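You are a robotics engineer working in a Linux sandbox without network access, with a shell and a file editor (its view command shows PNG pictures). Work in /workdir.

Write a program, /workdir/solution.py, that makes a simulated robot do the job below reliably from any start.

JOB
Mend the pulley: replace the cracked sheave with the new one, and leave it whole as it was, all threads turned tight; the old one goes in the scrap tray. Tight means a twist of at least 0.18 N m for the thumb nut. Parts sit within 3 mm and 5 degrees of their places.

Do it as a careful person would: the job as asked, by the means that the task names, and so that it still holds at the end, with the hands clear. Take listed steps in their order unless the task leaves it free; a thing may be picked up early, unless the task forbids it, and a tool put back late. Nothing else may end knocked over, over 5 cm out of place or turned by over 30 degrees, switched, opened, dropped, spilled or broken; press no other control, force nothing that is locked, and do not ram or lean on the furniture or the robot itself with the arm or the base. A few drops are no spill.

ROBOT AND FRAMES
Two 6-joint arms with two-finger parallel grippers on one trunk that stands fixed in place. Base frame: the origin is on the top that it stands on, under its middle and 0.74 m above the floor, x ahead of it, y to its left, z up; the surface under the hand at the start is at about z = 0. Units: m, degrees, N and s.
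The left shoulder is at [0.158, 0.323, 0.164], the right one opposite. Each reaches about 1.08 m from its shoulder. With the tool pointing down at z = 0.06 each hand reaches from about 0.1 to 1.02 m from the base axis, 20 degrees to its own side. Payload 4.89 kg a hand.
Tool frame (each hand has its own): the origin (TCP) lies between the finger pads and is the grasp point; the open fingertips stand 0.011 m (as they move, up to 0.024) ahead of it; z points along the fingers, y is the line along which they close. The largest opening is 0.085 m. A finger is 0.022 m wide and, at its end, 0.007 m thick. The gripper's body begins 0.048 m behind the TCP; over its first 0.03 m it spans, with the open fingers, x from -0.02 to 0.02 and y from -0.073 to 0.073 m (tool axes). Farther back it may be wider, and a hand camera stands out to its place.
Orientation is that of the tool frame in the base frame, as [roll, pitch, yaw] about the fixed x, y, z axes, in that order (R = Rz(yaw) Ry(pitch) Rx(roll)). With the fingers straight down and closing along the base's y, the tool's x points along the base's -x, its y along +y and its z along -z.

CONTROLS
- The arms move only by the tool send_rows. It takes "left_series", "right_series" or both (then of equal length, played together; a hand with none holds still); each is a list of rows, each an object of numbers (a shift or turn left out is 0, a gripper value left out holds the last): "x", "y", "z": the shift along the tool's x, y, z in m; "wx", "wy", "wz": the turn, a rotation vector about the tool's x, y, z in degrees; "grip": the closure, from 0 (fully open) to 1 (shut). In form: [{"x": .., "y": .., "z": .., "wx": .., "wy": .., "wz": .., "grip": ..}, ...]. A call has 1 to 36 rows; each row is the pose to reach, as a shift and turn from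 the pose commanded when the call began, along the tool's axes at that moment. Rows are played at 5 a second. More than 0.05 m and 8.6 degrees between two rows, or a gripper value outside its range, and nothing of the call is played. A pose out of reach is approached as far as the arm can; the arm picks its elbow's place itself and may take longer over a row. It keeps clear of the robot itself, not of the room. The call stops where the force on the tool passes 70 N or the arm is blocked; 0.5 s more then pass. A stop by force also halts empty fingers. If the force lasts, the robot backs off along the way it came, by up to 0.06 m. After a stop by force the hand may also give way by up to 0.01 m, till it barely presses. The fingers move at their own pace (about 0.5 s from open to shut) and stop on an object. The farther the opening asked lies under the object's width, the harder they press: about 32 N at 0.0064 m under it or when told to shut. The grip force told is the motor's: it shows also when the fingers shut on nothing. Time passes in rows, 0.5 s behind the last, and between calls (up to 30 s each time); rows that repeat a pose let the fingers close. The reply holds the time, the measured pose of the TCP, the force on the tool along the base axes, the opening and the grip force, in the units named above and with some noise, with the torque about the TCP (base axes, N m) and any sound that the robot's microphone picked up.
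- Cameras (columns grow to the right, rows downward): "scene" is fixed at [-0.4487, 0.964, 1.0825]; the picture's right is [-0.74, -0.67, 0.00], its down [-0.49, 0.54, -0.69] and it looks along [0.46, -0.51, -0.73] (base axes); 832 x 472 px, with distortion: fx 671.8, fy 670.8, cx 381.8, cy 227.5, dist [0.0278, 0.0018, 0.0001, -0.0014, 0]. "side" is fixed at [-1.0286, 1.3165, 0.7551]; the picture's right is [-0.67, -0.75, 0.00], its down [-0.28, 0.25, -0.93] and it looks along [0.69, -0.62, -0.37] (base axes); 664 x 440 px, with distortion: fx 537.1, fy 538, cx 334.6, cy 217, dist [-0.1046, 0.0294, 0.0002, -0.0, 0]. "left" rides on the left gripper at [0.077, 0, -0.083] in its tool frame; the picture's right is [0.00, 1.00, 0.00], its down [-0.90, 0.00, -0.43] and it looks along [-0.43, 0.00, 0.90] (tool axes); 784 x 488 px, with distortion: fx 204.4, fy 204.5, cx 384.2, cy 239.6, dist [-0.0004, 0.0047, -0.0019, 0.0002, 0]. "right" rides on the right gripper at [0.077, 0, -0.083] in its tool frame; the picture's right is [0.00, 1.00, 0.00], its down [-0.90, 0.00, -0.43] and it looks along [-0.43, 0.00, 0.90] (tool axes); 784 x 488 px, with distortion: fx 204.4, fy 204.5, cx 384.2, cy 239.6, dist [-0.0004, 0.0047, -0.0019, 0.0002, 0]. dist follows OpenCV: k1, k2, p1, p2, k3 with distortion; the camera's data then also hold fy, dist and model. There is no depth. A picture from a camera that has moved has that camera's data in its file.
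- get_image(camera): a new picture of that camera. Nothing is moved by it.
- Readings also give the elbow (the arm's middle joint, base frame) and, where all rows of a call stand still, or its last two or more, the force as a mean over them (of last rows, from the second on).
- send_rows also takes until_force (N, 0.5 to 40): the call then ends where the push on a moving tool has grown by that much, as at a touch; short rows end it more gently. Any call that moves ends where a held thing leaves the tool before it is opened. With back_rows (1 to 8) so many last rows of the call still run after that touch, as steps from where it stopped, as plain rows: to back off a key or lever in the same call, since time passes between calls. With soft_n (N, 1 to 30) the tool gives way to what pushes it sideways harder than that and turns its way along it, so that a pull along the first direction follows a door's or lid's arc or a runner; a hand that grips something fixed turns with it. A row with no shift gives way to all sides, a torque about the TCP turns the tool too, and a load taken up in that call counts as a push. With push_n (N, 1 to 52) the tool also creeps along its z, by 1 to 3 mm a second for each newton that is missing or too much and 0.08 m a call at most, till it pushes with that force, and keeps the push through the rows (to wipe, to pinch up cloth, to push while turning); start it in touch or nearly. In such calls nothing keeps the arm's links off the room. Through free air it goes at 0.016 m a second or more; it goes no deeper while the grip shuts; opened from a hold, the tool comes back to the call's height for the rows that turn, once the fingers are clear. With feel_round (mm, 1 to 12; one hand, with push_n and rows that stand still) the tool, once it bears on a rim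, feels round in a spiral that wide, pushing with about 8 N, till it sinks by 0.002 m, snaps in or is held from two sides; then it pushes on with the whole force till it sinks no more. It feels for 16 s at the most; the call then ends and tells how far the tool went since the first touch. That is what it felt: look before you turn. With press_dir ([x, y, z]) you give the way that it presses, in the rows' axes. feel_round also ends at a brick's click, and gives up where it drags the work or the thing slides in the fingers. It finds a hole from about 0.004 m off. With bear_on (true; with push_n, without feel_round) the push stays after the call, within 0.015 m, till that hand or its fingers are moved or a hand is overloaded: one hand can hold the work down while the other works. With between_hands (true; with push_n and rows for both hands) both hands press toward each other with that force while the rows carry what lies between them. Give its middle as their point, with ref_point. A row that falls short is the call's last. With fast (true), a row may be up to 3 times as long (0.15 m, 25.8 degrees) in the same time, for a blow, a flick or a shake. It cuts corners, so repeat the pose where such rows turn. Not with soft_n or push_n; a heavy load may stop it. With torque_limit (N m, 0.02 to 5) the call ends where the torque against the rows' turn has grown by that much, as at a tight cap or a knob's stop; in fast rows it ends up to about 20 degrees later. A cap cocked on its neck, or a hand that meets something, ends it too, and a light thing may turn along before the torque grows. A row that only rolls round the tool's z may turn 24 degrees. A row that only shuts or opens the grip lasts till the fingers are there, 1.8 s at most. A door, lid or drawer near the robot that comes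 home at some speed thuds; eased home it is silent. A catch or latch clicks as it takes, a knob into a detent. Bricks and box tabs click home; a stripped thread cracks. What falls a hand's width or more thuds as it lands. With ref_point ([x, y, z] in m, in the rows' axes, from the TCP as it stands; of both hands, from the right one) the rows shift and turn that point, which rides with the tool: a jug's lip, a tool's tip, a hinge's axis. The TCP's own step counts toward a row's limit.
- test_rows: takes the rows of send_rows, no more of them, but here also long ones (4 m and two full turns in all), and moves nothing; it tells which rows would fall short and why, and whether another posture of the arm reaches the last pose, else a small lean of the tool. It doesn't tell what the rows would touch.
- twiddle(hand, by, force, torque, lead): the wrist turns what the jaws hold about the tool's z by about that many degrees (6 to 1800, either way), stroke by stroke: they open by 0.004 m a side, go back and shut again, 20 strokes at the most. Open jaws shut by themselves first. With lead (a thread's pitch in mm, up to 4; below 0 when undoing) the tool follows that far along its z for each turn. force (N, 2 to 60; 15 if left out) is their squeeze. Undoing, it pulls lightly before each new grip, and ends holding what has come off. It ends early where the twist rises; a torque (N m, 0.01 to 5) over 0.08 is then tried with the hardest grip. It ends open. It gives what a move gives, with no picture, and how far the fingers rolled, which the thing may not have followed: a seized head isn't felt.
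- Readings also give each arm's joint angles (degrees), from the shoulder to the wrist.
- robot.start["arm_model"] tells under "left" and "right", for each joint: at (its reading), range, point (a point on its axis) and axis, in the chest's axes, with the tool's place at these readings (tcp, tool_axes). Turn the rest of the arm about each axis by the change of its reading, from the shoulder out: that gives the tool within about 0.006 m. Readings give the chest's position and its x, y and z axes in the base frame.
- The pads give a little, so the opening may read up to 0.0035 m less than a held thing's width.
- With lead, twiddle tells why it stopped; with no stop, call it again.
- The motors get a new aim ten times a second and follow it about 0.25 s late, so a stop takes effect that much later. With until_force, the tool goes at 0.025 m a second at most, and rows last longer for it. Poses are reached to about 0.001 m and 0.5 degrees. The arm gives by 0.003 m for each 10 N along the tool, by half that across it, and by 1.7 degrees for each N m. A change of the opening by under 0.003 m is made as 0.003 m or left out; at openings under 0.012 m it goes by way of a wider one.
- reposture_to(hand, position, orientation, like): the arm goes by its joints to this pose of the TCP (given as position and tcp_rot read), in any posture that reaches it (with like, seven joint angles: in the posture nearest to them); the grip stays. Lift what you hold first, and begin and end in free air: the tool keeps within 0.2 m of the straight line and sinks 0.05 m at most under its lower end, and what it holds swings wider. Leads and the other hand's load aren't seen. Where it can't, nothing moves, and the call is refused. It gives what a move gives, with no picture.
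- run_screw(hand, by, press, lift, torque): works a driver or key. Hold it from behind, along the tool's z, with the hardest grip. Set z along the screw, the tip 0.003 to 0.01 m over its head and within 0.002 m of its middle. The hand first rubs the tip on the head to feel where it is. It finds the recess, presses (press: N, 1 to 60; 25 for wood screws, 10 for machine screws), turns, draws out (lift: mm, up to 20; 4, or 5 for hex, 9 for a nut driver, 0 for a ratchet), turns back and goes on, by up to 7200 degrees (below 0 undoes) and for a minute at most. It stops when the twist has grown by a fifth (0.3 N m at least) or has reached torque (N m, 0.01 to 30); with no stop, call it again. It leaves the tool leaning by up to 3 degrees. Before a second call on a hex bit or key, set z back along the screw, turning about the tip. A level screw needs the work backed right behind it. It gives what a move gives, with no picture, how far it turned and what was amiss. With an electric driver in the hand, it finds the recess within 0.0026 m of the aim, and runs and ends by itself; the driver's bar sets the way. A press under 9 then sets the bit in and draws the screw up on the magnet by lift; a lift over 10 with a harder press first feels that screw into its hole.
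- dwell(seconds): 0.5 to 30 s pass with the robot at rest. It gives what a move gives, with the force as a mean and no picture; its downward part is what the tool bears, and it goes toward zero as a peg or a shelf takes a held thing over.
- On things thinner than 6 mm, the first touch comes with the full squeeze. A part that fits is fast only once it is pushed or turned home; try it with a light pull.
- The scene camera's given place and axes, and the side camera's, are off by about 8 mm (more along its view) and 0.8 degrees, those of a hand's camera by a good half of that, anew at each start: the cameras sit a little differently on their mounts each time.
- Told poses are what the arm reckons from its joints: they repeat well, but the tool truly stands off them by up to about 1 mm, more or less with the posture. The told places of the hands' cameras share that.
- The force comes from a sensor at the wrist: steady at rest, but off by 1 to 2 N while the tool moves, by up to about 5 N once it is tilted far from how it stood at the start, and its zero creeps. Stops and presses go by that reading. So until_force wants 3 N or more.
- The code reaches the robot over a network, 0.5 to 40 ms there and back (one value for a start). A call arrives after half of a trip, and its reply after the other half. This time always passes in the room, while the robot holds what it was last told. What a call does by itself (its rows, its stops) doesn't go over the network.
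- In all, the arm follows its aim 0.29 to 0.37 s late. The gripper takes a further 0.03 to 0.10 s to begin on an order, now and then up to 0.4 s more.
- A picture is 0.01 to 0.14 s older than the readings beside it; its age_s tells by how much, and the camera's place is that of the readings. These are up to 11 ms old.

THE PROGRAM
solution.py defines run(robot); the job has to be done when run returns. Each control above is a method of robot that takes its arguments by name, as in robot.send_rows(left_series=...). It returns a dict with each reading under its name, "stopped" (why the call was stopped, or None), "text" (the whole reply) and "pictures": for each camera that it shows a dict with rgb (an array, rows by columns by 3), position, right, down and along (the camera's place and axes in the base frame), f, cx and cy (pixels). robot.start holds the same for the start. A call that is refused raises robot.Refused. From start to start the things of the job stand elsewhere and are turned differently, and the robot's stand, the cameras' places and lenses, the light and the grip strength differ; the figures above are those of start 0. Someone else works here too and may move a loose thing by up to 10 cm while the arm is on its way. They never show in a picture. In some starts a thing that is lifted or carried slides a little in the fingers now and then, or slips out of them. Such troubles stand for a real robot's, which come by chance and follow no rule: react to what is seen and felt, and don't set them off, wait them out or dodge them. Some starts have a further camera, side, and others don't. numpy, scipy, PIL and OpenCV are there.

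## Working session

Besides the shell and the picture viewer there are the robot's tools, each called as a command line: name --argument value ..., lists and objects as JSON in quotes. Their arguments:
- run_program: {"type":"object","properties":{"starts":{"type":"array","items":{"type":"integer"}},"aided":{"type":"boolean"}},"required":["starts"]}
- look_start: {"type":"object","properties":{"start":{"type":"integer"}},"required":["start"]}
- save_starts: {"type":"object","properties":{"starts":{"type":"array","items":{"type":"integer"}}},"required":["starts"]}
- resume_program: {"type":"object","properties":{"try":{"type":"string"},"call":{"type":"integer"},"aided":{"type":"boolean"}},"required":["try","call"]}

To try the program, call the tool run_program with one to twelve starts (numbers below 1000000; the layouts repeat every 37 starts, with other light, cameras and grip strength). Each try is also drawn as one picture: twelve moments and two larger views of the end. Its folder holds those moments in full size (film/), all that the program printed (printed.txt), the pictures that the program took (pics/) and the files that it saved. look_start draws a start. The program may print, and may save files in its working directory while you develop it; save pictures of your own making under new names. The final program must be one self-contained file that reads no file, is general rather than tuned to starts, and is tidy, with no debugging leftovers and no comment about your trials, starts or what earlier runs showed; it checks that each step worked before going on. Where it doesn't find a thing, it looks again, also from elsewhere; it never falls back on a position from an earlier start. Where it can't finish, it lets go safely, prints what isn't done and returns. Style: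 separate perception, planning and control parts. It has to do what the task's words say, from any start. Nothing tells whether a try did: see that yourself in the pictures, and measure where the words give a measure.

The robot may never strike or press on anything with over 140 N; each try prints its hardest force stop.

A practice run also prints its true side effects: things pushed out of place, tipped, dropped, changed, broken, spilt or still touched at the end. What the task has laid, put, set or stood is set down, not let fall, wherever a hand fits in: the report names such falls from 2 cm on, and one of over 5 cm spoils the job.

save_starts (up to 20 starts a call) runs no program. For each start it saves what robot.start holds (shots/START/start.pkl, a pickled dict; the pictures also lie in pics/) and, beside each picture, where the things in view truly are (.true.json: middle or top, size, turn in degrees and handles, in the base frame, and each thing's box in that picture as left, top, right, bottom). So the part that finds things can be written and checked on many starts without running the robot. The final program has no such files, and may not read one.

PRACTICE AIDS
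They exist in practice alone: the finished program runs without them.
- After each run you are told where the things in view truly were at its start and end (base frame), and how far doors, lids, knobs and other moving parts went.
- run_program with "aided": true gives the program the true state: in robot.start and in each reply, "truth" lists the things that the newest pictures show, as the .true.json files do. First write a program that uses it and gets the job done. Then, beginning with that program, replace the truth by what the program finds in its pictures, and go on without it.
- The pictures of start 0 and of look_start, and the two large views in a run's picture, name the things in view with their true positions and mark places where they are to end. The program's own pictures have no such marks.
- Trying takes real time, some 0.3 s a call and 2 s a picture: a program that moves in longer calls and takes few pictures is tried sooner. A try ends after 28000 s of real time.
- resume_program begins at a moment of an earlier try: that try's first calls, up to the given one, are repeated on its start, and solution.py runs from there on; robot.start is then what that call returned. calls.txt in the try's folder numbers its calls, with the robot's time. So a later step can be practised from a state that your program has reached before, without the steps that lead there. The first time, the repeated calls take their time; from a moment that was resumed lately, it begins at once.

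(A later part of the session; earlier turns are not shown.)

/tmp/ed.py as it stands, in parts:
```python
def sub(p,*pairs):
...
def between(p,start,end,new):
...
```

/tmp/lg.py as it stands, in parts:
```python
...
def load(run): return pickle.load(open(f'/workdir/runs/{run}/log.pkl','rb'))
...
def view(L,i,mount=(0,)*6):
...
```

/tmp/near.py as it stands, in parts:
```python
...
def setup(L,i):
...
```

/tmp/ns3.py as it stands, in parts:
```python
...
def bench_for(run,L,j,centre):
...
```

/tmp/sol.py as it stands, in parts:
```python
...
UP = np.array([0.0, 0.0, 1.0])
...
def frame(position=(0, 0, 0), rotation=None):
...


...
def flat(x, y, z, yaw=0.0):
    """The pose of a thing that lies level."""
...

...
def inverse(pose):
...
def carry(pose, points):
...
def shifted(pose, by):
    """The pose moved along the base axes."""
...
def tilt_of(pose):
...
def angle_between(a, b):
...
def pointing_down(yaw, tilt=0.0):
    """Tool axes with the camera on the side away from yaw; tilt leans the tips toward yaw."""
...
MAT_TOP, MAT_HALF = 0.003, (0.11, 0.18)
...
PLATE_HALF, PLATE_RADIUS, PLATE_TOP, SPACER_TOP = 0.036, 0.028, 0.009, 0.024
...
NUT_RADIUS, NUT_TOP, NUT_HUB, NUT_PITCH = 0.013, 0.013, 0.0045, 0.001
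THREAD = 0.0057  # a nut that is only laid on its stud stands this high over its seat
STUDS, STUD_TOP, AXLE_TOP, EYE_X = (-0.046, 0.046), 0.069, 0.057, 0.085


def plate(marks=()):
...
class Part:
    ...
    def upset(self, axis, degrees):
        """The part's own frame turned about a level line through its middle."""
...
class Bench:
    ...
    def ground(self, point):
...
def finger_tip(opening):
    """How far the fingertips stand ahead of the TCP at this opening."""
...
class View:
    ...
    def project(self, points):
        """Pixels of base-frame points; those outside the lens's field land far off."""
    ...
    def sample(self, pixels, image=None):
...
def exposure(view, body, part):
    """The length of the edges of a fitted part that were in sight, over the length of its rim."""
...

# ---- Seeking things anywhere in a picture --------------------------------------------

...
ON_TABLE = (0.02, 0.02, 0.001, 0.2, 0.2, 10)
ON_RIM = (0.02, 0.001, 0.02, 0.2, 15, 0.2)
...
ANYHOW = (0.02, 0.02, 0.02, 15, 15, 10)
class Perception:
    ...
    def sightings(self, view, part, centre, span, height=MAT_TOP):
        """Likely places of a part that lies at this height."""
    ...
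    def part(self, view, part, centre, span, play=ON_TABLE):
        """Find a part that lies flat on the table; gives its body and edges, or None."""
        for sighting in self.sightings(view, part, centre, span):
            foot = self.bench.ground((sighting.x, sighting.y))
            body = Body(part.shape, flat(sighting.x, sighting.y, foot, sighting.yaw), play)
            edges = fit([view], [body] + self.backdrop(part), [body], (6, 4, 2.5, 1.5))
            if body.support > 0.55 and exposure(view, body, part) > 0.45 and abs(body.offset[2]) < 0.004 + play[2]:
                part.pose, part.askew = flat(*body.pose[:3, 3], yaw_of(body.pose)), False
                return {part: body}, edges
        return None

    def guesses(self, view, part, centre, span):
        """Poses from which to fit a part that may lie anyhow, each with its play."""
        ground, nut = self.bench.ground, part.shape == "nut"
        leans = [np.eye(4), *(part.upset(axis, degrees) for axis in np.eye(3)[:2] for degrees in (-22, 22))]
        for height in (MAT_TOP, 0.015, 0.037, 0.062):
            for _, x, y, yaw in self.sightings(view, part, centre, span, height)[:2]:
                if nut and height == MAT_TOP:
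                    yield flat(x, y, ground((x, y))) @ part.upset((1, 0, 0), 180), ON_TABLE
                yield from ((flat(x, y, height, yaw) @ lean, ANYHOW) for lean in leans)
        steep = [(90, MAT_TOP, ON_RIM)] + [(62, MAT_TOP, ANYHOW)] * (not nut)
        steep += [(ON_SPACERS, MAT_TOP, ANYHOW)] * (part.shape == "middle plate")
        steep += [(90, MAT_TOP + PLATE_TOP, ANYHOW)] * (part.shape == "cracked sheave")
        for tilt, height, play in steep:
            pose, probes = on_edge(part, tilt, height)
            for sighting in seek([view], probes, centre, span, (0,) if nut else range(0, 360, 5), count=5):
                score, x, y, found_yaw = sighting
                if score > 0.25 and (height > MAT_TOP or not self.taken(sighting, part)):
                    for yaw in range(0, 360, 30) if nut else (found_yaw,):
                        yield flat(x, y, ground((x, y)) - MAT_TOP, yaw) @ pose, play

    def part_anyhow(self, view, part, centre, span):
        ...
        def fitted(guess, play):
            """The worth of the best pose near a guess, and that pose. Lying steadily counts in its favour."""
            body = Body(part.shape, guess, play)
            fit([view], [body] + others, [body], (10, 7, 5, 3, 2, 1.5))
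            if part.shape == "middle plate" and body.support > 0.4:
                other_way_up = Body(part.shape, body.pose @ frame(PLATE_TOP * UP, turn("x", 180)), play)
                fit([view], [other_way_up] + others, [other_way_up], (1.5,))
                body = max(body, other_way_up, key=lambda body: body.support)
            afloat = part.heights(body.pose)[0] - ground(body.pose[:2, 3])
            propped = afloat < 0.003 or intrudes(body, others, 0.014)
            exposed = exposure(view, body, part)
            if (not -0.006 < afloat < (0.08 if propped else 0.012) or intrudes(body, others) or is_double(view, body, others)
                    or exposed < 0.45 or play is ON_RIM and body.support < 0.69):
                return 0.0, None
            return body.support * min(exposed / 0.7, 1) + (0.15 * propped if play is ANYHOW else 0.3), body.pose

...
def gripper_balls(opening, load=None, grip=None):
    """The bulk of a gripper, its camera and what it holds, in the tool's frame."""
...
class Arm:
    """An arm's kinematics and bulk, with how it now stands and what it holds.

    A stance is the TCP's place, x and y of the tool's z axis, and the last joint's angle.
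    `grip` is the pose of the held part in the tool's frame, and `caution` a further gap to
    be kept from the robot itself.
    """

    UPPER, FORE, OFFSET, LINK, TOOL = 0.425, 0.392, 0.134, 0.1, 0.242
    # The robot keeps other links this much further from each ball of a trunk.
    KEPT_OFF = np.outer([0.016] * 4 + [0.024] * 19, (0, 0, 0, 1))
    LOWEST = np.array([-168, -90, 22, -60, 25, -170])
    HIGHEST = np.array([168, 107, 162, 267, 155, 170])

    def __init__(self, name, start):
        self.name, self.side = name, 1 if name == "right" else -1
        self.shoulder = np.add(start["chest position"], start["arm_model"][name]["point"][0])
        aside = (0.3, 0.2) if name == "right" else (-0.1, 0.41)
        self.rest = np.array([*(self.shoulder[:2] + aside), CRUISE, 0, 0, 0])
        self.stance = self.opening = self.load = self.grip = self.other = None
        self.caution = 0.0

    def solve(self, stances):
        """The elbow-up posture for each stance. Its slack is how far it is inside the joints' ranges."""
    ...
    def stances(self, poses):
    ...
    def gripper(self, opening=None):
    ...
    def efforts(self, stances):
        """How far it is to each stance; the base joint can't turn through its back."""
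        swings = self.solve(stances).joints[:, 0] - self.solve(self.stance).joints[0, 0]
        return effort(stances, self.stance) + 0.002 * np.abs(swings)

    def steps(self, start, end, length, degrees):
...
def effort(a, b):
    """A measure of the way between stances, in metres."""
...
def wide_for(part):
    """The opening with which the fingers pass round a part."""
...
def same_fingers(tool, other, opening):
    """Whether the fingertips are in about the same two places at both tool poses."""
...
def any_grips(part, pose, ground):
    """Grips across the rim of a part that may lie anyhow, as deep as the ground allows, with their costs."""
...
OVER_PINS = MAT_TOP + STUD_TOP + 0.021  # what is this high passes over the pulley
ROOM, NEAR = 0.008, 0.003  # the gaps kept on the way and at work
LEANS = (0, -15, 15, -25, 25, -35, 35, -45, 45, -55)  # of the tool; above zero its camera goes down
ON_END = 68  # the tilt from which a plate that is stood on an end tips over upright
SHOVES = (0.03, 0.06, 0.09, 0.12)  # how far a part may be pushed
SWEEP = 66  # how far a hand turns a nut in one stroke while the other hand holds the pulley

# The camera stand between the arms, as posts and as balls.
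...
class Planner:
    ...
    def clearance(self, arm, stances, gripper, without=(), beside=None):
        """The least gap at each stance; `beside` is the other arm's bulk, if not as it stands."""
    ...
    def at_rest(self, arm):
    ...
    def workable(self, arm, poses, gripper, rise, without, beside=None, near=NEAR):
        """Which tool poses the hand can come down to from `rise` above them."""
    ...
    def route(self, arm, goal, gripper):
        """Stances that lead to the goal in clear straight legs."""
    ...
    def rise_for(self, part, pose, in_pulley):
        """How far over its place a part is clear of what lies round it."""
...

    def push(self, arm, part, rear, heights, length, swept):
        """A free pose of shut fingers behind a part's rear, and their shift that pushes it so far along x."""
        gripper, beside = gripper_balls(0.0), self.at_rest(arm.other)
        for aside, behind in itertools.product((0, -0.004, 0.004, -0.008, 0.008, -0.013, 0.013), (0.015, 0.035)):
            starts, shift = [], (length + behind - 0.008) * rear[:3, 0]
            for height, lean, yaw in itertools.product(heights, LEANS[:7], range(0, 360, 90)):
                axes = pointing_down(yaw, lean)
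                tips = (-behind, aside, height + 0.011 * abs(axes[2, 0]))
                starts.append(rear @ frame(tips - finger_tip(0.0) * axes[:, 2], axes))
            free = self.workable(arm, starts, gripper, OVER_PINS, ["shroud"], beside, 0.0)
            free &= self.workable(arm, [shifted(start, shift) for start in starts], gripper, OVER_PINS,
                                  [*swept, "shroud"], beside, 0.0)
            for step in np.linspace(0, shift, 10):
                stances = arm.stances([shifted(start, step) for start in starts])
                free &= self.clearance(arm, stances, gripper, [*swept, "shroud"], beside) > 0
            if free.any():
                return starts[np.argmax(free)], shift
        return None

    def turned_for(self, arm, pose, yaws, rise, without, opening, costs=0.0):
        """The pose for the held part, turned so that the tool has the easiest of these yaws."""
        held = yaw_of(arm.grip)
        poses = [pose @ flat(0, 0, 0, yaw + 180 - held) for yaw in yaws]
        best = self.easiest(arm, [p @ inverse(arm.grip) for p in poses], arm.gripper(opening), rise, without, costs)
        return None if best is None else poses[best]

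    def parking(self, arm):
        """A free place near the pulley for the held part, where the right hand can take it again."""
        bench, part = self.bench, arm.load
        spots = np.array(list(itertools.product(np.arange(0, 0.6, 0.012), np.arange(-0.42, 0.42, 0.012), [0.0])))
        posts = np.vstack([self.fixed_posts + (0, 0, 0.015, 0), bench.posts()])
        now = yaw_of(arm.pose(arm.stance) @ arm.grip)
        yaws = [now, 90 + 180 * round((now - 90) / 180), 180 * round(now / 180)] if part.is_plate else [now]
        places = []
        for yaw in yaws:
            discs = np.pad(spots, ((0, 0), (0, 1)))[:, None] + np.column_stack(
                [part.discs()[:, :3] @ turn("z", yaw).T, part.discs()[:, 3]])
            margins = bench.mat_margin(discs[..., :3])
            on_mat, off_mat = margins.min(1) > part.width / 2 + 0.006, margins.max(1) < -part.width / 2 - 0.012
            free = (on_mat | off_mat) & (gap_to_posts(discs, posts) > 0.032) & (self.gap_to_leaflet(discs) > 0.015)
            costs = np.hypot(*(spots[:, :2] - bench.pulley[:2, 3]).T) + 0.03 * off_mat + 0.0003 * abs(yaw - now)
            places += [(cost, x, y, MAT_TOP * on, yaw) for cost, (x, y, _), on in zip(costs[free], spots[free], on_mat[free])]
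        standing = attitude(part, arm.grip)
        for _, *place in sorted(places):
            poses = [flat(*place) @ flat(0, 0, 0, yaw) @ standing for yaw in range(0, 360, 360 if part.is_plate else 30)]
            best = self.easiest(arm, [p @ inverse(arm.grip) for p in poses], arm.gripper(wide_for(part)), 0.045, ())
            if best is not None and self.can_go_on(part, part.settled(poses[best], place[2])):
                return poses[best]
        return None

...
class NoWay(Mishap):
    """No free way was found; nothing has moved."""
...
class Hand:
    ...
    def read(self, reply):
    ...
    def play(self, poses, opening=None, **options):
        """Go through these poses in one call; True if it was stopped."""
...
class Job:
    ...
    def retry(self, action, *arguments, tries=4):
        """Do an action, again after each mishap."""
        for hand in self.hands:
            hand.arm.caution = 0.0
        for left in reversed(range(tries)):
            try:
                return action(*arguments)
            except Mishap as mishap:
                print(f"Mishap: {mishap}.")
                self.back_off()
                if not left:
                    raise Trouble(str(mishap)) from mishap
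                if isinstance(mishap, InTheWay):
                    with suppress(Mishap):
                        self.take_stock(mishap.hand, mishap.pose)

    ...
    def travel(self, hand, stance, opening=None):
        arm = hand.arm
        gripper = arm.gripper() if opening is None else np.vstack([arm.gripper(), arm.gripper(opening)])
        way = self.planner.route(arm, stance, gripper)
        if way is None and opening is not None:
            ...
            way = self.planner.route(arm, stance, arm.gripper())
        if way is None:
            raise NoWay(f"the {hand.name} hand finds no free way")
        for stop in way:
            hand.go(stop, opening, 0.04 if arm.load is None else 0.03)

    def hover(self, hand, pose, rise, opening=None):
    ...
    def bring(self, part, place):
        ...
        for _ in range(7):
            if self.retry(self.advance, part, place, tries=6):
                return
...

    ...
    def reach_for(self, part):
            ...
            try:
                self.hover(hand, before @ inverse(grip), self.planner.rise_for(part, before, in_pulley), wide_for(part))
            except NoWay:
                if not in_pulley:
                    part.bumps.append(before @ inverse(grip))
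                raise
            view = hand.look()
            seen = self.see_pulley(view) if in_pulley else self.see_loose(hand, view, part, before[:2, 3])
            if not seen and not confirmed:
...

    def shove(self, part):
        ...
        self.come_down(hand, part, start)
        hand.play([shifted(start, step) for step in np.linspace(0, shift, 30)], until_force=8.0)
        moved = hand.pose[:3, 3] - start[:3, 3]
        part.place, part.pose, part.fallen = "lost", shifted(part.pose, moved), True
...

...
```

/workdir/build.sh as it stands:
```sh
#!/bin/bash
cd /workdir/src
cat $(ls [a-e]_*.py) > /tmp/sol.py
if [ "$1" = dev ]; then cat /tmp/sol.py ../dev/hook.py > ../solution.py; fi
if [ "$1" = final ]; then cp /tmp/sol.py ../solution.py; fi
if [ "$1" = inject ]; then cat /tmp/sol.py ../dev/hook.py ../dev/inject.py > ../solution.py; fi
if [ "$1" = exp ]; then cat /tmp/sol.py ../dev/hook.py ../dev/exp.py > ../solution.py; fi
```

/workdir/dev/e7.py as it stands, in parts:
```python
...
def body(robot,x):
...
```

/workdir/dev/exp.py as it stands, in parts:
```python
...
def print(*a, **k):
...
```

```bash
cd /tmp; cat > ns7.py <<'EOF'
from lg import *
R=sum((pickle.load(open(f'/tmp/nutres{h}.pkl','rb')) for h in (0,1)),[])
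R=[r for r in R if r['err']<0.006 and r['tilt']<20]
g=np.mgrid[-35:36,-35:36].transpose(1,2,0)*0.4; rad=np.hypot(g[...,0],g[...,1])
dn=np.array([r['d']['down'] for r in R])
def f1(r,th,R0,mix):
    s=r['patch']@mix
    ring=(rad>5)&(rad<10)
    A=np.column_stack([np.ones(rad.size),g.reshape(-1,2)])
    face=(A@np.linalg.lstsq(A[ring.ravel()],s[ring],rcond=None)[0]).reshape(s.shape)
    core=np.percentile(s[rad<5.5],10)
    dark=(face-s)/(face-core+1e-6)
    return np.sqrt(((dark>th)&(rad<R0)).sum()*0.16/np.pi)
def f2(r,th,R0,mix):
    s=r['patch']@mix
    face=np.median(s[(rad>5)&(rad<10)]); core=np.percentile(s[rad<5.5],10)
    return np.sqrt((((face-s)/(face-core+1e-6)>th)&(rad<R0)).sum()*0.16/np.pi)
for f in (f1,f2):
  for mix in ((0.7,0.6,-0.3),(1,1,0)):
    for th in (0.25,0.35,0.5,0.65):
      for R0 in (6,8):
        F=np.array([f(r,th,R0,mix) for r in R]); u,d=np.sort(F[~dn]),np.sort(F[dn])
        print(f.__name__,mix,th,R0,'up',np.round(u[[len(u)//2,-5,-3,-2,-1]],2),'down',np.round(d[[0,1,2,4,len(d)//2]],2))
EOF
python3 ns7.py
```

```text
f1 (0.7, 0.6, -0.3) 0.25 6 up [3.53 3.99 4.14 4.39 4.42] down [3.85 3.91 3.96 3.96 4.14]
f1 (0.7, 0.6, -0.3) 0.25 8 up [3.53 4.29 4.5  4.76 5.19] down [3.93 3.96 3.99 4.03 4.17]
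f1 (0.7, 0.6, -0.3) 0.35 6 up [3.32 3.57 3.72 3.99 4.11] down [3.65 3.78 3.8  3.82 3.95]
f1 (0.7, 0.6, -0.3) 0.35 8 up [3.32 3.57 3.82 4.08 4.72] down [3.69 3.8  3.82 3.85 3.96]
f1 (0.7, 0.6, -0.3) 0.5 6 up [3.   3.22 3.25 3.35 3.71] down [3.23 3.5  3.57 3.6  3.7 ]
f1 (0.7, 0.6, -0.3) 0.5 8 up [3.   3.22 3.25 3.35 4.16] down [3.23 3.5  3.57 3.6  3.72]
f1 (0.7, 0.6, -0.3) 0.65 6 up [2.71 3.06 3.08 3.14 3.33] down [2.96 3.17 3.23 3.39 3.5 ]
f1 (0.7, 0.6, -0.3) 0.65 8 up [2.71 3.06 3.08 3.14 3.69] down [2.96 3.17 3.23 3.39 3.5 ]
f1 (1, 1, 0) 0.25 6 up [3.5  4.05 4.21 4.28 4.43] down [3.86 3.95 3.99 4.01 4.15]
f1 (1, 1, 0) 0.25 8 up [3.5  4.38 4.65 4.8  5.05] down [3.97 4.   4.03 4.06 4.18]
f1 (1, 1, 0) 0.35 6 up [3.3  3.53 3.78 3.98 4.03] down [3.67 3.84 3.85 3.86 3.98]
f1 (1, 1, 0) 0.35 8 up [3.3  3.56 3.95 4.2  4.52] down [3.74 3.84 3.86 3.89 3.99]
f1 (1, 1, 0) 0.5 6 up [3.   3.22 3.27 3.35 3.62] down [3.29 3.56 3.6  3.64 3.75]
f1 (1, 1, 0) 0.5 8 up [3.   3.22 3.27 3.35 4.05] down [3.29 3.56 3.6  3.64 3.76]
f1 (1, 1, 0) 0.65 6 up [2.73 3.06 3.09 3.14 3.25] down [2.98 3.21 3.29 3.42 3.53]
f1 (1, 1, 0) 0.65 8 up [2.73 3.06 3.09 3.14 3.61] down [2.98 3.21 3.29 3.42 3.53]
f2 (0.7, 0.6, -0.3) 0.25 6 up [3.54 4.59 4.64 4.67 4.85] down [3.9  3.9  3.93 3.95 4.17]
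f2 (0.7, 0.6, -0.3) 0.25 8 up [3.54 5.39 5.68 5.69 5.94] down [3.92 3.93 3.98 4.05 4.17]
f2 (0.7, 0.6, -0.3) 0.35 6 up [3.32 3.93 4.09 4.35 4.36] down [3.64 3.78 3.79 3.82 3.95]
f2 (0.7, 0.6, -0.3) 0.35 8 up [3.32 4.23 4.69 5.22 5.23] down [3.71 3.79 3.8  3.86 3.97]
f2 (0.7, 0.6, -0.3) 0.5 6 up [3.   3.21 3.31 3.31 3.33] down [3.23 3.5  3.59 3.61 3.71]
f2 (0.7, 0.6, -0.3) 0.5 8 up [3.   3.21 3.31 3.31 3.77] down [3.23 3.5  3.59 3.61 3.72]
f2 (0.7, 0.6, -0.3) 0.65 6 up [2.72 3.04 3.06 3.07 3.09] down [2.94 3.16 3.25 3.39 3.5 ]
f2 (0.7, 0.6, -0.3) 0.65 8 up [2.72 3.04 3.07 3.09 3.4 ] down [2.94 3.16 3.25 3.39 3.5 ]
f2 (1, 1, 0) 0.25 6 up [3.51 4.55 4.61 4.65 4.77] down [3.88 3.96 3.99 4.02 4.17]
f2 (1, 1, 0) 0.25 8 up [3.51 5.42 5.59 5.69 5.71] down [3.98 4.   4.03 4.07 4.2 ]
f2 (1, 1, 0) 0.35 6 up [3.3  3.76 4.02 4.38 4.4 ] down [3.67 3.84 3.86 3.86 3.99]
f2 (1, 1, 0) 0.35 8 up [3.3  4.17 4.41 5.3  5.35] down [3.74 3.84 3.86 3.9  4.  ]
f2 (1, 1, 0) 0.5 6 up [3.01 3.22 3.31 3.32 3.34] down [3.27 3.61 3.62 3.64 3.75]
f2 (1, 1, 0) 0.5 8 up [3.01 3.22 3.32 3.35 3.74] down [3.27 3.61 3.62 3.64 3.76]
f2 (1, 1, 0) 0.65 6 up [2.73 3.04 3.06 3.08 3.12] down [2.98 3.23 3.3  3.41 3.53]
f2 (1, 1, 0) 0.65 8 up [2.73 3.05 3.08 3.12 3.41] down [2.98 3.23 3.3  3.41 3.53]
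```

```bash
cd /workdir; tail -6 runs/032_start1/trace.txt | cut -c1-170; bash /tmp/tr.sh 032_start26 396 400 | grep ANYHOW;  bash /tmp/tr.sh 032_start1 325 344 140 | grep -v "sightings\|^ *part\|^ *pulley\|PIC" | sed -E 's/ q7/ r/; s/ Tz [-0-9.]+//; s/ F \[[^]]*\]//; s/  +/ /g; s/go<travel<//' | head -30; sed -n '/def put_away/,$p' src/e_task.py
```

```text
## Mishap: the right hand finds no free way.
354 r lower<put_away<leave<_run_code 36 t680 [0.2438, -0.0162, 0.0244] q7 -148.0 F [-2.7, 0.6, 1.0] Tz -0.16 op 0.0256 STOP stopped in row 26 (right hand): the force on t
355 r open_to<let_go<put_away<leave 1 t680 [0.2438, -0.0162, 0.0243] q7 -148.0 F [-2.78, 0.69, 0.87] Tz -0.19 op 0.0445  
356 r go<slide<rise<let_go 4 t682 [0.2437, -0.0169, 0.0745] q7 -148.0 F [-2.8, 0.4, -0.3] Tz -0.18 op 0.0445  
357 r go<travel<rest<leave 14 t685 [0.3042, -0.1222, 0.2133] q7 -70.9 F [-1.0, 0.6, -0.8] Tz -0.07 op 0.0445  
358 r go<travel<rest<leave 13 t688 [0.3598, -0.22, 0.34] q7 0.0 F [-1.1, 0.3, -0.5] Tz -0.01 op 0.0445  
    ANYHOW second thumb nut True True [0.2   0.207 0.01 ] tilt 180 | true [([0.201,0.207,0.01],180)]
    ANYHOW second thumb nut True False [0.201 0.206 0.01 ] tilt 0 | true [([0.201,0.207,0.01],180)]
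    ANYHOW second thumb nut True False [0.202 0.204 0.01 ] tilt 0 | true [([0.201,0.207,0.01],180)]
325 r shove<reach_for<take<_take2 30 t594 [0.2403,0.0177,0.0357] r -63.6 op 0.0 
326 r go<slide<shove<reach_for 1 t595 [0.2483,0.0246,0.036] r -64.1 op 0.0 
327 r go<slide<rise<shove 7 t597 [0.2483,0.0243,0.129] r -64.1 op 0.0 
328 r view_of<inspect 7 t600 [0.2315,0.0113,0.0934] r -53.2 op 0.0851 
 ANYHOW first thumb nut True True [0.268 0.003 0.013] tilt 90 | true [([0.268,0.003,0.013],90)]
330 r hover<shove 8 t608 [0.2662,0.0396,0.129] r -76.0 op 0.0 
331 r go<slide<come_down<shove 1 t609 [0.2665,0.0382,0.1288] r -75.8 op 0.0 
332 r lower<come_down<shove<reach_for 24 t614 [0.2662,0.0389,0.0357] r -75.7 op 0.0 
333 r shove<reach_for<take<_take2 30 t621 [0.2448,0.0085,0.0362] r -74.7 op 0.0 
334 r go<slide<shove<reach_for 1 t622 [0.2504,0.0171,0.0363] r -74.9 op 0.0 
335 r go<slide<rise<shove 7 t624 [0.2507,0.017,0.129] r -75.1 op 0.0 
336 r view_of<inspect 6 t626 [0.2311,0.003,0.0937] r -69.3 op 0.0851 
 ANYHOW first thumb nut True True [ 0.271 -0.019 0.007] tilt 180 | true [([0.271,-0.02,0.007],180)]
338 r hover<reach_for 14 t631 [0.2603,-0.0225,0.0694] r -143.7 op 0.0435 
 ANYHOW first thumb nut True True [ 0.272 -0.019 0.007] tilt 180 | true [([0.271,-0.02,0.007],180)]
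340 r go<slide<come_down<take 1 t634 [0.2617,-0.0217,0.0691] r -144.0 op 0.0435 
341 r lower<come_down<take<_take2 12 t637 [0.2616,-0.0217,0.0244] r -144.0 op 0.0435 
342 r shut_on<grasp<take<_take2 1 t638 [0.2616,-0.0217,0.0244] r -144.0 op 0.0253 
343 r go<slide<rise<take 6 t640 [0.2618,-0.0218,0.0685] r -144.0 op 0.0253 
344 r hover<park 5 t642 [0.2447,-0.0162,0.0702] r -109.6 op 0.0381 
## Mishap: the first thumb nut slipped from the fingers.
    def put_away(self, hand):
        """Set down what a hand still holds, if need be straight below it."""
        with suppress(Trouble):
            self.retry(lambda: hand.arm.load and self.park(hand))
        if hand.arm.load is not None:
            hand.lower(np.linspace(0, hand.pose[2, 3], 36), 4.0)
            self.let_go(hand, wide_for(hand.arm.load), False)

    def leave(self):
        """Let go of everything, and take both hands out of the way."""
        self.back_off()
        for hand in self.hands:
            self.put_away(hand)
        self.retry(self.use, self.right)
        self.retry(self.rest, self.right)


def run(robot):
    job = Job(robot)
    steps = job.steps()
    try:
        while steps:
            steps[0][1]()
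            steps.pop(0)
        print("The pulley is mended.")
    except Exception as trouble:  # whatever stops the job, the hands have to let go
        print(f"Stopped: {trouble}. Not done: {'; '.join(name for name, _ in steps)}.")
    try:
        job.leave()
    except Trouble as trouble:
        print(f"The hands couldn't be taken clear: {trouble}.")
```

```bash
cd /tmp; cat > k2.py <<'EOF'
from ns3 import *
from near import setup
run='032_start1'; L=load(run)
b,p=bench_for(run,L,349,np.array([0.253,-0.013,0.007]))
l,r,pl=setup(L,352); pl.bench=b; a=r.arm
p.pose=flat(0.254,-0.012,0)@p.upset((1,0,0),180); p.askew=True
grip=inverse(r.pose)@p.pose
r.read(L[353][1]); a.load,a.grip=p,grip; p.place='hand'
print([(q.name,q.place) for q in b.parts])
print('stance',a.stance,pl.clearance(a,a.stance,a.gripper()),a.solve(a.stance).joints)
pose=pl.parking(a); print('park',pose[:3,3],tilt_of(pose))
goal=a.stances(shifted(pose@inverse(grip),0.045*UP))[0]; print('goal',goal,pl.clearance(a,goal,a.gripper()),a.solve(goal).joints)
print(pl.route(a,goal,a.gripper()))
print(np.round(pl.clearance(a,np.linspace(a.stance,goal,12),a.gripper())*1e3))
EOF
python3 k2.py
```

```text
[('lower sheave', 'gone'), ('middle plate', 'pulley'), ('upper sheave', 'pulley'), ('outer cheek', 'pulley'), ('new sheave', 'pulley'), ('first thumb nut', 'hand'), ('second thumb nut', 'loose')]
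stance [   0.2436   -0.016     0.0689    0.7699    0.2738 -147.9123] [0.0253] [[  67.0618   30.4011  146.2884  220.4606  127.0356 -147.9123]]
park [ 0.1736 -0.0492  0.0177] 89.99994229405603
goal [ 0.1622 -0.0502  0.074   0.5657  0.1028 57.6312] [0.0174] [[ 72.9795   5.3741 146.5365 169.7886 120.7215  57.6312]]
[[ 0.1622 -0.0502  0.074   0.5657  0.1028 57.6312]]
[25. 34. 33. 27. 27. 30. 30. 28. 25. 22. 22. 17.]
```

```bash
cd /tmp; cat >> k2.py <<'EOF'
import time
rng=np.random.default_rng(1)
for k in range(14):
    q=shifted(p.pose,rng.normal(0,0.0007,3)); 
    G=[g for g,c in any_grips(p,q,0.0)]
    tools=[q@inverse(g) for g in G]; j=np.argmin([np.linalg.norm(t[:3,3]-(0.2438,-0.0167,0.0243))+0.001*angle_between(t,r.pose) for t in tools])
    a.grip=G[j]; t=time.time(); pose=pl.parking(a)
    goal=a.stances(shifted(pose@inverse(a.grip),0.045*UP))[0]; w=pl.route(a,goal,a.gripper())
    print(np.round(goal,3),np.round(pl.clearance(a,goal,a.gripper())*1e3),np.round(a.solve(goal).joints[0]),None if w is None else len(w),'%.1f'%(time.time()-t))
EOF
python3 k2.py | tail -14
```

```text
[ 0.163 -0.051  0.074  0.566  0.096 58.478] [17.] [ 73.   5. 146. 169. 121.  58.] 1 0.6
[ 0.163 -0.051  0.074  0.566  0.096 58.464] [16.] [ 73.   5. 146. 169. 121.  58.] 1 0.6
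[ 0.163 -0.051  0.074  0.566  0.096 58.474] [17.] [ 73.   5. 146. 169. 121.  58.] 1 0.6
[ 0.163 -0.051  0.074  0.566  0.096 58.451] [16.] [ 73.   5. 146. 169. 121.  58.] 1 0.6
[   0.102    0.219    0.074   -0.566   -0.096 -131.571] [35.] [  64.   35.   86.   99.   62. -132.] 2 0.9
[ 0.162 -0.051  0.074  0.566  0.096 58.556] [17.] [ 73.   5. 146. 169. 121.  59.] 1 0.6
[ 0.162 -0.051  0.074  0.566  0.096 58.518] [17.] [ 73.   5. 146. 169. 121.  59.] 1 0.6
[ 0.163 -0.051  0.074  0.566  0.096 58.394] [16.] [ 73.   5. 146. 169. 121.  58.] 1 0.6
[ 0.162 -0.051  0.074  0.566  0.096 58.541] [17.] [ 73.   5. 146. 169. 121.  59.] 1 0.6
[ 0.163 -0.051  0.074  0.566  0.096 58.492] [17.] [ 73.   5. 146. 169. 121.  58.] 1 0.6
[   0.102    0.219    0.074   -0.566   -0.096 -131.565] [35.] [  64.   35.   86.   99.   62. -132.] 3 0.9
[ 0.163 -0.051  0.074  0.566  0.096 58.437] [16.] [ 73.   5. 146. 169. 121.  58.] 1 0.6
[ 0.163 -0.051  0.074  0.566  0.096 58.498] [17.] [ 73.   5. 146. 169. 121.  58.] 1 0.7
[   0.102    0.219    0.074   -0.566   -0.096 -131.581] [35.] [  64.   35.   86.   99.   62. -132.] 2 0.9
```

```bash
cd /workdir; sed -n '/^def on_edge/,/^def seek/p' src/b_vision.py; grep -n "^ON_TABLE\|^ANYHOW\|^ON_RIM\|^ANY_HEIGHT" -A1 src/b_vision.py; cat dev/exp.py | head -50; sed -n '/def seat_for/,/def top_plate/p;/def unscrew/,/def feel_height/p' src/e_task.py
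```

```text
def on_edge(part, tilt, height):
    """The pose of a part that stands so steeply on its edge at this height, and its probes."""
    pose, top = part.resting(part.upset((1, 0, 0), tilt), height), height + part.width - 0.003
    if part.shape == "nut":
        return pose, [rings("warm", 0.003, 0.019, top)]
    if tilt == 90:
        ridge = np.linspace(-1, 1, 7) * (PLATE_HALF if part.is_plate else 0.012)
        inner, outer = (np.array([(x, y, top) for x in ridge for y in (-aside, aside)]) for aside in (0.003, 0.013))
        return pose, [Probe({"sheave": "light", "cracked sheave": "yellow"}.get(part.shape, "warm"), inner, outer)]
    posed = [(probe.shade, carry(pose, probe.inner), carry(pose, probe.outer)) for probe in probes_for(part.shape, 0)]
    for _, *both in posed:
        for points in both:
            points[:, 2] = np.round(points[:, 2] / 0.005) * 0.005
    return pose, [Probe(*probe) for probe in posed]


MAT_PROBES = [border("dark", oblong(MAT_HALF, MAT_TOP), 0.006)]
EDGE_PROBES = [border("warm", [(-0.3, 0, 0), (0.3, 0, 0), (0.3, -1, 0), (-0.3, -1, 0)], 0.01, [0])]
TRAY_PROBES = [border("red", oblong(TRAY_HALF, TRAY_TOP), 0.005)]
LEAFLET_FACE = [(LEAFLET_LEAN, -LEAFLET_HALF, LEAFLET_TOP), (0, -LEAFLET_HALF, 0),
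                (0, LEAFLET_HALF, 0), (LEAFLET_LEAN, LEAFLET_HALF, LEAFLET_TOP)]
LEAFLET_PROBES = [border("light", LEAFLET_FACE, 0.006, [1]), border("light", LEAFLET_FACE, 0.006, [0, 2])]


def seek(views, probes, centre, span, yaws=(0,), cell=0.002, count=4):
435:ON_TABLE = (0.02, 0.02, 0.001, 0.2, 0.2, 10)
436:ON_RIM = (0.02, 0.001, 0.02, 0.2, 15, 0.2)
437:ANY_HEIGHT = (0.02, 0.02, 0.012, 0.5, 0.5, 10)
438:ANYHOW = (0.02, 0.02, 0.02, 15, 15, 10)
439-


# ---- dev experiment: throw parts down and recover them ----
import random as _random
_R = _random.Random(int(abs(time.time()) * 1000) % 100000)
def _true(part):
    c = [t for t in _TRUTH[0] if t["name"] == _TN.get(part.shape, part.shape)]
    return min(c, key=lambda t: np.linalg.norm(np.array(t["centre"][:2]) - part.pose[:2, 3])) if c else {}
def _throw(job, part):
    hand, b = job.right, job.bench
    mode = _R.choice("AAB") if part.shape == "middle plate" else "C"
    if mode == "A":
        job.planner.grips = lambda part, *a: [(grip_on(part, yaw, lean), 0.0) for yaw in (0, 180) for lean in (45, -45)]
    try: job.take(part)
    finally: job.planner.__dict__.pop("grips", None)
    if hand.arm.load is None: return
    for _ in range(3000):
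        sign = _R.choice((-1, 1))
        where = b.pulley @ flat(_R.uniform(-.1, .1), _R.choice((-1, 1)) * _R.uniform(.07, .14), 0, _R.uniform(0, 360))
        if mode == "A": pose = at_height(where, _R.uniform(.075, .11)) @ part.upset((0, 1, 0), sign * 118)
        elif mode == "B": pose = at_height(where, _R.uniform(.14, .16)) @ part.upset((1, 0, 0), sign * 80)
        else: pose = at_height(b.pulley @ flat(_R.uniform(-.05, .05), _R.choice((-1, 1)) * _R.uniform(.01, .04), 0, _R.uniform(0, 360)), .095)
        tool = pose @ inverse(hand.arm.grip); st = hand.arm.stances(tool)
        if tool[2, 2] > -0.1: continue
        if job.planner.clearance(hand.arm, st, hand.arm.gripper(wide_for(part)))[0] > ROOM + .015 * (mode == "B") and job.planner.route(hand.arm, st[0], hand.arm.gripper()) is not None: break
    else: _print("no throw"); return
    job.travel(hand, st[0])
    if mode == "B":
        back = hand.aim
        hand.play([pose @ part.upset((1, 0, 0), sign * a) @ inverse(hand.arm.grip) for a in (7, 14, 21)])
        load = hand.arm.load; hand.arm.load = None
        hand.send(np.zeros((1, 6)), 0.085)
        hand.play([pose @ part.upset((1, 0, 0), sign * a) @ inverse(hand.arm.grip) for a in (14, 7, 0)])
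        hand.arm.load = load
    hand.send(np.zeros((1, 6)), 0.085)
def _exp(robot):
    job = Job(robot); b = job.bench
    _take, _shove, log = job.take, job.shove, []
    def take(part):
        _take(part); log.append("take(%d/%d)" % (tilt_of(part.pose), _true(part).get("tilt", -1)))
    def shove(part):
        top = any(job.planner.topple(h.arm, part) for h in job.hands)
        log.append("%s(%d/%d)" % ("topple" if top else "shove", tilt_of(part.pose), _true(part).get("tilt", -1))); _shove(part)
    job.take, job.shove = take, shove
    def trial(part):
        try:
            job.retry(_throw, job, part, tries=1)
        except Trouble: pass
        log.clear(); n = _N[0]
        try:
    def seat_for(self, part):
        """The pose that the held part is to have in the pulley, or None if the hand can't get there."""
        planner, arm = self.planner, self.right.arm
        seat = shifted(self.bench.pulley @ part.seat, THREAD * (part.shape == "nut") * UP)
        rise, yaws = planner.rise_for(part, seat, True), planner.seat_yaws(part)
        if part.is_plate:
            fits = planner.workable(arm, [seat @ inverse(arm.grip)], arm.gripper(wide_for(part)), rise, ["pulley"])
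            return seat if fits[0] else None
        costs = 0.003 * np.abs(wrap(yaws, 180))
        return planner.turned_for(arm, seat, yaws, rise, ["pulley"], wide_for(part), costs)

    def line_up(self, part):
        """See the held part and the pulley in one picture; gives the part's pose in the pulley."""
        hand, arm, bench = self.right, self.right.arm, self.bench
        confirmed = False
        for _ in range(4):
            before, seat = bench.pulley, self.seat_for(part)
            if seat is None:
                self.park(hand)
                self.make_room()
                raise Mishap(f"the {part.name} couldn't be brought over the pulley")
            over = shifted(seat @ inverse(arm.grip), self.planner.rise_for(part, seat, True) * UP)
            self.hover(hand, over if part.shape == "nut" else self.planner.side_view(arm, over), 0.0)
            view = hand.look()
            held = self.eyes.in_hand(view, part, arm.grip)
            if not self.see_pulley(view, also=[held]) and not confirmed:
                self.find_pulley()
                confirmed = apart(before, bench.pulley) < 0.004
            elif apart(before, bench.pulley) < 0.012 and angle_between(before, bench.pulley) < 12:
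                if held.support > 0.45:
                    arm.grip = inverse(view.tool) @ held.pose
                return bench.pulley @ inverse(before) @ seat
        raise Mishap("the pulley isn't where it was seen")

    def push_down(self, hand, tool):
        """Lower a held part toward a tool pose, pushing past the pins' chamfers; gives the height left."""
        for force, beyond in ((10.0, 0.0015), (16.0, 0.004), (16.0, 0.004)):
            way = hand.aim[2, 3] - tool[2, 3] + beyond
            ends = min(0.008, way), min(0.005, max(way - 0.008, 0))
            if way > 0.0005:
                hand.lower(ladder((ends[0], 0.0015), (way - sum(ends), 0.004), (ends[1], 0.0015)), force)
            if hand.pose[2, 3] - tool[2, 3] < 0.0022:
                break
        return hand.pose[2, 3] - tool[2, 3]

    def fit_in(self):
        """Lower the held part over the pins, feeling round for them if it stands on their tops."""
        hand, arm = self.right, self.right.arm
        part = arm.load
        seat = self.line_up(part)
        pins = self.bench.pulley[2, 3] + (STUD_TOP if part.is_plate or part.shape == "nut" else AXLE_TOP)
        entry = pins - seat[2, 3] + 0.003
        self.hover(hand, seat @ inverse(arm.grip), self.planner.rise_for(part, seat, True))
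        step = 0.0012 if part.is_plate else 0.0018
        for x, y in ((0, 0), (1, 0), (-1, 0), (0, 1), (0, -1)):
            tool = seat @ frame((step * x, step * y, 0)) @ inverse(arm.grip)
            hand.slide(shifted(tool, entry * UP), 0.01)
            height = self.push_down(hand, tool)
            if height < min(0.0045, (pins - seat[2, 3]) / 2):
                part.place, part.raised, part.fallen = "pulley", THREAD * (part.shape == "nut"), False
                part.pose = flat(*seat[:3, 3], yaw_of(self.bench.pulley))
                hand.open_to(wide_for(part))
                hand.rise(self.planner.rise_for(part, seat, True))
                return
            hand.rise(tool[2, 3] + entry - hand.aim[2, 3], 0.006)
        raise Mishap(f"the {part.name} didn't go over the pins")

    # ---- Moving the pulley -----------------------------------------------------------

    def top_plate(self):
    def unscrew(self, nut):
        """With the fingers round a nut, turn it off its stud; ends holding it."""
        hand = self.right
        if nut.raised == THREAD:
            self.grasp(hand, nut)
            if not hand.is_anchored():
                return
            hand.open_to(nut.width + 0.01)
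        low, high = self.planner.roll_range(nut.pose)
        if high - low < 40:
            raise Mishap(f"there is no room to turn the {nut.name}")
        for _ in range(80):
            hand.roll_to(high)
            self.grasp(hand, nut)
            due = (THREAD - nut.raised) / NUT_PITCH * 360 + 300
            turned = -hand.roll_to(max(low, high - due), NUT_PITCH)
            nut.raised = min(THREAD, nut.raised + turned / 360 * NUT_PITCH)
            if turned > due - 20 and not hand.is_anchored():
                return
            hand.open_to(nut.width + 0.01)
        raise Trouble(f"the {nut.name} doesn't come off")

    def run_down(self, nut):
        """Lay a nut on its stud and turn it down to just short of its seat."""
        self.bring(nut, "pulley")
        hand, grip = self.reach_for(nut)
        low, high = self.planner.roll_range(nut.pose)
        if high - low < 40:
            raise Mishap(f"there is no room to turn the {nut.name}")
        self.come_down(hand, nut, nut.pose @ inverse(grip))
        while (due := nut.raised / NUT_PITCH * 360) > 10:
            hand.roll_to(low)
            self.grasp(hand, nut)
            if due > 300:
                stroke = min(high - low, due - 280)
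                turned = hand.roll_to(low + stroke, NUT_PITCH)
            else:
                stroke = min(high - low, due)
                turned = hand.roll_to(low + stroke, NUT_PITCH, 9.0, torque_limit=0.05)
            nut.raised = 0.0 if turned < stroke - 10 else max(0.0, nut.raised - turned / 360 * NUT_PITCH)
            hand.open_to(nut.width + 0.01)
        if self.feel_height(nut) > 0.6 * THREAD:
            nut.raised, nut.fallen, nut.askew = THREAD, True, True
            raise Mishap(f"the {nut.name} hasn't taken the thread")
        hand.rise(0.015)

    def feel_height(self, nut):
```

```bash
cd /tmp; cat > e31.py <<'EOF'
from ed import *
sub('a',
("STUDS, STUD_TOP, AXLE_TOP, EYE_X = (-0.046, 0.046), 0.069, 0.057, 0.085\n",
 "STUDS, STUD_TOP, AXLE_TOP, EYE_X = (-0.046, 0.046), 0.069, 0.057, 0.085\nCHEEK_TOP = MAT_TOP + 2 * SPACER_TOP + PLATE_TOP\n"))
sub('b',
("""# ---- Seeking things anywhere in a picture""","""def shows_hub(view, body, part):
    \"\"\"Whether a fallen nut that is fitted the right way up shows the wide end of its bore, that in its hub.\"\"\"
    if part.shape != "nut" or not part.fallen or tilt_of(body.pose) > 60:
        return False
    x, y = np.mgrid[-25:26, -25:26] * 0.0004
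    shade = view.sample(view.project(carry(body.pose, np.dstack([x, y, 0 * x + NUT_TOP])))) @ (1, 1, 0)
    core = np.hypot(x, y) < 0.0055
    middling = (np.median(shade[~core & (np.hypot(x, y) < 0.01)]) + np.percentile(shade[core], 10)) / 2
    bore = 0.0055 * np.sqrt(np.mean(shade[core] < middling))
    return bore > (0.0032 if tilt_of(part.pose) > 135 else 0.0035)


# ---- Seeking things anywhere in a picture"""),
("""            if body.support > 0.55 and exposure(view, body, part) > 0.45 and abs(body.offset[2]) < 0.004 + play[2]:
""","""            if (body.support > 0.55 and exposure(view, body, part) > 0.45 and abs(body.offset[2]) < 0.004 + play[2]
                    and not shows_hub(view, body, part)):
"""),
("""        for height in (MAT_TOP, 0.015, 0.037, 0.062):
            for _, x, y, yaw in self.sightings(view, part, centre, span, height)[:2]:
                if nut and height == MAT_TOP:
                    yield flat(x, y, ground((x, y))) @ part.upset((1, 0, 0), 180), ON_TABLE
                yield from ((flat(x, y, height, yaw) @ lean, ANYHOW) for lean in leans)
""","""        inverted = part.upset((1, 0, 0), 180)
        for height in (MAT_TOP, 0.015, 0.037, CHEEK_TOP):
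            for _, x, y, yaw in self.sightings(view, part, centre, span, height)[:2]:
                if nut and height in (MAT_TOP, CHEEK_TOP):
                    yield flat(x, y, ground((x, y)) + height - MAT_TOP) @ inverted, ON_TABLE
                yield from ((flat(x, y, height, yaw) @ lean, ANYHOW) for lean in leans)
                if nut and height in (MAT_TOP, CHEEK_TOP):
                    yield from ((flat(x, y, height + 0.004) @ inverted @ lean @ lean, ANYHOW) for lean in leans[1:])
"""),
("""        steep = [(90, MAT_TOP, ON_RIM)] + [(62, MAT_TOP, ANYHOW)] * (not nut)
""","""        steep = [(90, MAT_TOP, ON_RIM), (90, CHEEK_TOP, ON_RIM) if nut else (62, MAT_TOP, ANYHOW)]
"""),
("""                    or exposed < 0.45 or play is ON_RIM and body.support < 0.69):
""","""                    or exposed < 0.45 or play is ON_RIM and body.support < 0.69 or shows_hub(view, body, part)):
"""))
sub('c',
("""    `grip` is the pose of the held part in the tool's frame, and `caution` a further gap to
    be kept from the robot itself.
""","""    `grip` is the pose of the held part in the tool's frame, `caution` a further gap to be
    kept from the robot itself, and `dead_ends` are stances to which no way was found.
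"""),
("        self.caution = 0.0\n","        self.caution, self.dead_ends = 0.0, []\n"),
("""        return effort(stances, self.stance) + 0.002 * np.abs(swings)
""","""        level = np.array([1, 1, 0, 1, 1, 1])
        failures = sum(effort(stances * level, end * level) < 0.06 for end in self.dead_ends)
        return effort(stances, self.stance) + 0.002 * np.abs(swings) + failures
"""),
("""+ 0.03 * off_mat + 0.0003 * abs(yaw - now)
""","""+ 0.03 * off_mat + 0.0003 * abs(yaw - now)
            costs += 0.2 * sum(np.hypot(*(spots[:, :2] - end[:2]).T) < 0.07 for end in arm.dead_ends)
"""))
between('c','''    def push(self, arm, part, rear''','''    def turned_for(''','''    def push(self, arm, part, rear, heights, length, swept):
        """A free pose of shut fingers behind a part's rear, and their shift that pushes it so far along x."""
        gripper, beside = gripper_balls(0.0), self.at_rest(arm.other)
        for behind in (0.015, 0.035):
            starts, shift = [], (length + behind - 0.008) * rear[:3, 0]
            for aside, height, lean, yaw in itertools.product(ASIDES, heights, LEANS[:7], range(0, 360, 90)):
                axes = pointing_down(yaw, lean)
                tips = (-behind, aside, height + 0.011 * abs(axes[2, 0]))
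                starts.append(rear @ frame(tips - finger_tip(0.0) * axes[:, 2], axes))
            stances = arm.stances(starts)
            gaps = self.clearance(arm, stances, gripper, ["shroud"], beside)
            for index in np.argsort(-np.minimum(gaps, NEAR), kind="stable")[:min(np.sum(gaps > 0), 150)]:
                start = starts[index]
                way = [shifted(start, step) for step in np.linspace(0, shift, 6)]
                if (not any(same_fingers(start, bump, 0.0) for bump in part.bumps)
                        and self.workable(arm, way, gripper, OVER_PINS, [*swept, "shroud"], beside, 0.0).all()):
                    return start, shift
        return None

''')
sub('c',("SHOVES = (0.03, 0.06, 0.09, 0.12)  # how far a part may be pushed\n",
"SHOVES = (0.03, 0.06, 0.09, 0.12)  # how far a part may be pushed\nASIDES = (0, -0.004, 0.004, -0.008, 0.008, -0.013, 0.013)  # how far off its middle\n"))
sub('e',
("""            try:
                self.hover(hand, before @ inverse(grip), self.planner.rise_for(part, before, in_pulley), wide_for(part))
            except NoWay:
                if not in_pulley:
                    part.bumps.append(before @ inverse(grip))
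                raise
""","""            self.hover(hand, before @ inverse(grip), self.planner.rise_for(part, before, in_pulley), wide_for(part))
"""),
("            hand.arm.caution = 0.0\n","            hand.arm.caution, hand.arm.dead_ends = 0.0, []\n"),
("""        if way is None:
            raise NoWay(""","""        if way is None:
            arm.dead_ends.append(stance)
            raise NoWay("""),
("""        hand.play([shifted(start, step) for step in np.linspace(0, shift, 30)], until_force=8.0)
""","""        if hand.play([shifted(start, step) for step in np.linspace(0, shift, 30)], until_force=8.0):
            part.bumps.append(start)
"""),
("place, tries=6)","place, tries=8)"))
EOF
python3 e31.py; cd /workdir; ./build.sh; sed -n 50,90p dev/exp.py; cat /tmp/ed.py
```

```text
        try:
            job.bring(part, "loose"); ok = "ok"
        except Trouble as t: ok = "FAIL " + str(t)
        t = _true(part)
        _print(n, part.name[:9], *log, ok, "tilt", t.get("tilt"))
        return ok == "ok"
    job.survey(); job.take_apart()
    if all(trial(b.layers[1]) for _ in range(_MIDDLE)):
        all(trial(b.layers[0]) for _ in range(_CRACKED))
    job.leave()
_run = _exp; _MIDDLE, _CRACKED = 2, 3
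_p0 = print
def print(*a, **k):
    _print("##", *a, file=_T, flush=True) if "file" not in k else _print(*a, **k)
    if "file" not in k and "slipped" not in a[0]: _print(*a)
def sub(p,*pairs):
    p='/workdir/src/'+{'a':'a_base','b':'b_vision','c':'c_plan','d':'d_control','e':'e_task'}[p]+'.py'
    s=open(p).read()
    for a,b in pairs:
        assert s.count(a)==1,(s.count(a),a)
        s=s.replace(a,b)
    open(p,'w').write(s)
def between(p,start,end,new):
    p='/workdir/src/'+{'a':'a_base','b':'b_vision','c':'c_plan','d':'d_control','e':'e_task'}[p]+'.py'
    s=open(p).read(); assert s.count(start)==1,(s.count(start),start)
    i=s.index(start); j=len(s) if end is None else s.index(end,i+1)
    open(p,'w').write(s[:i]+new+s[j:])
```

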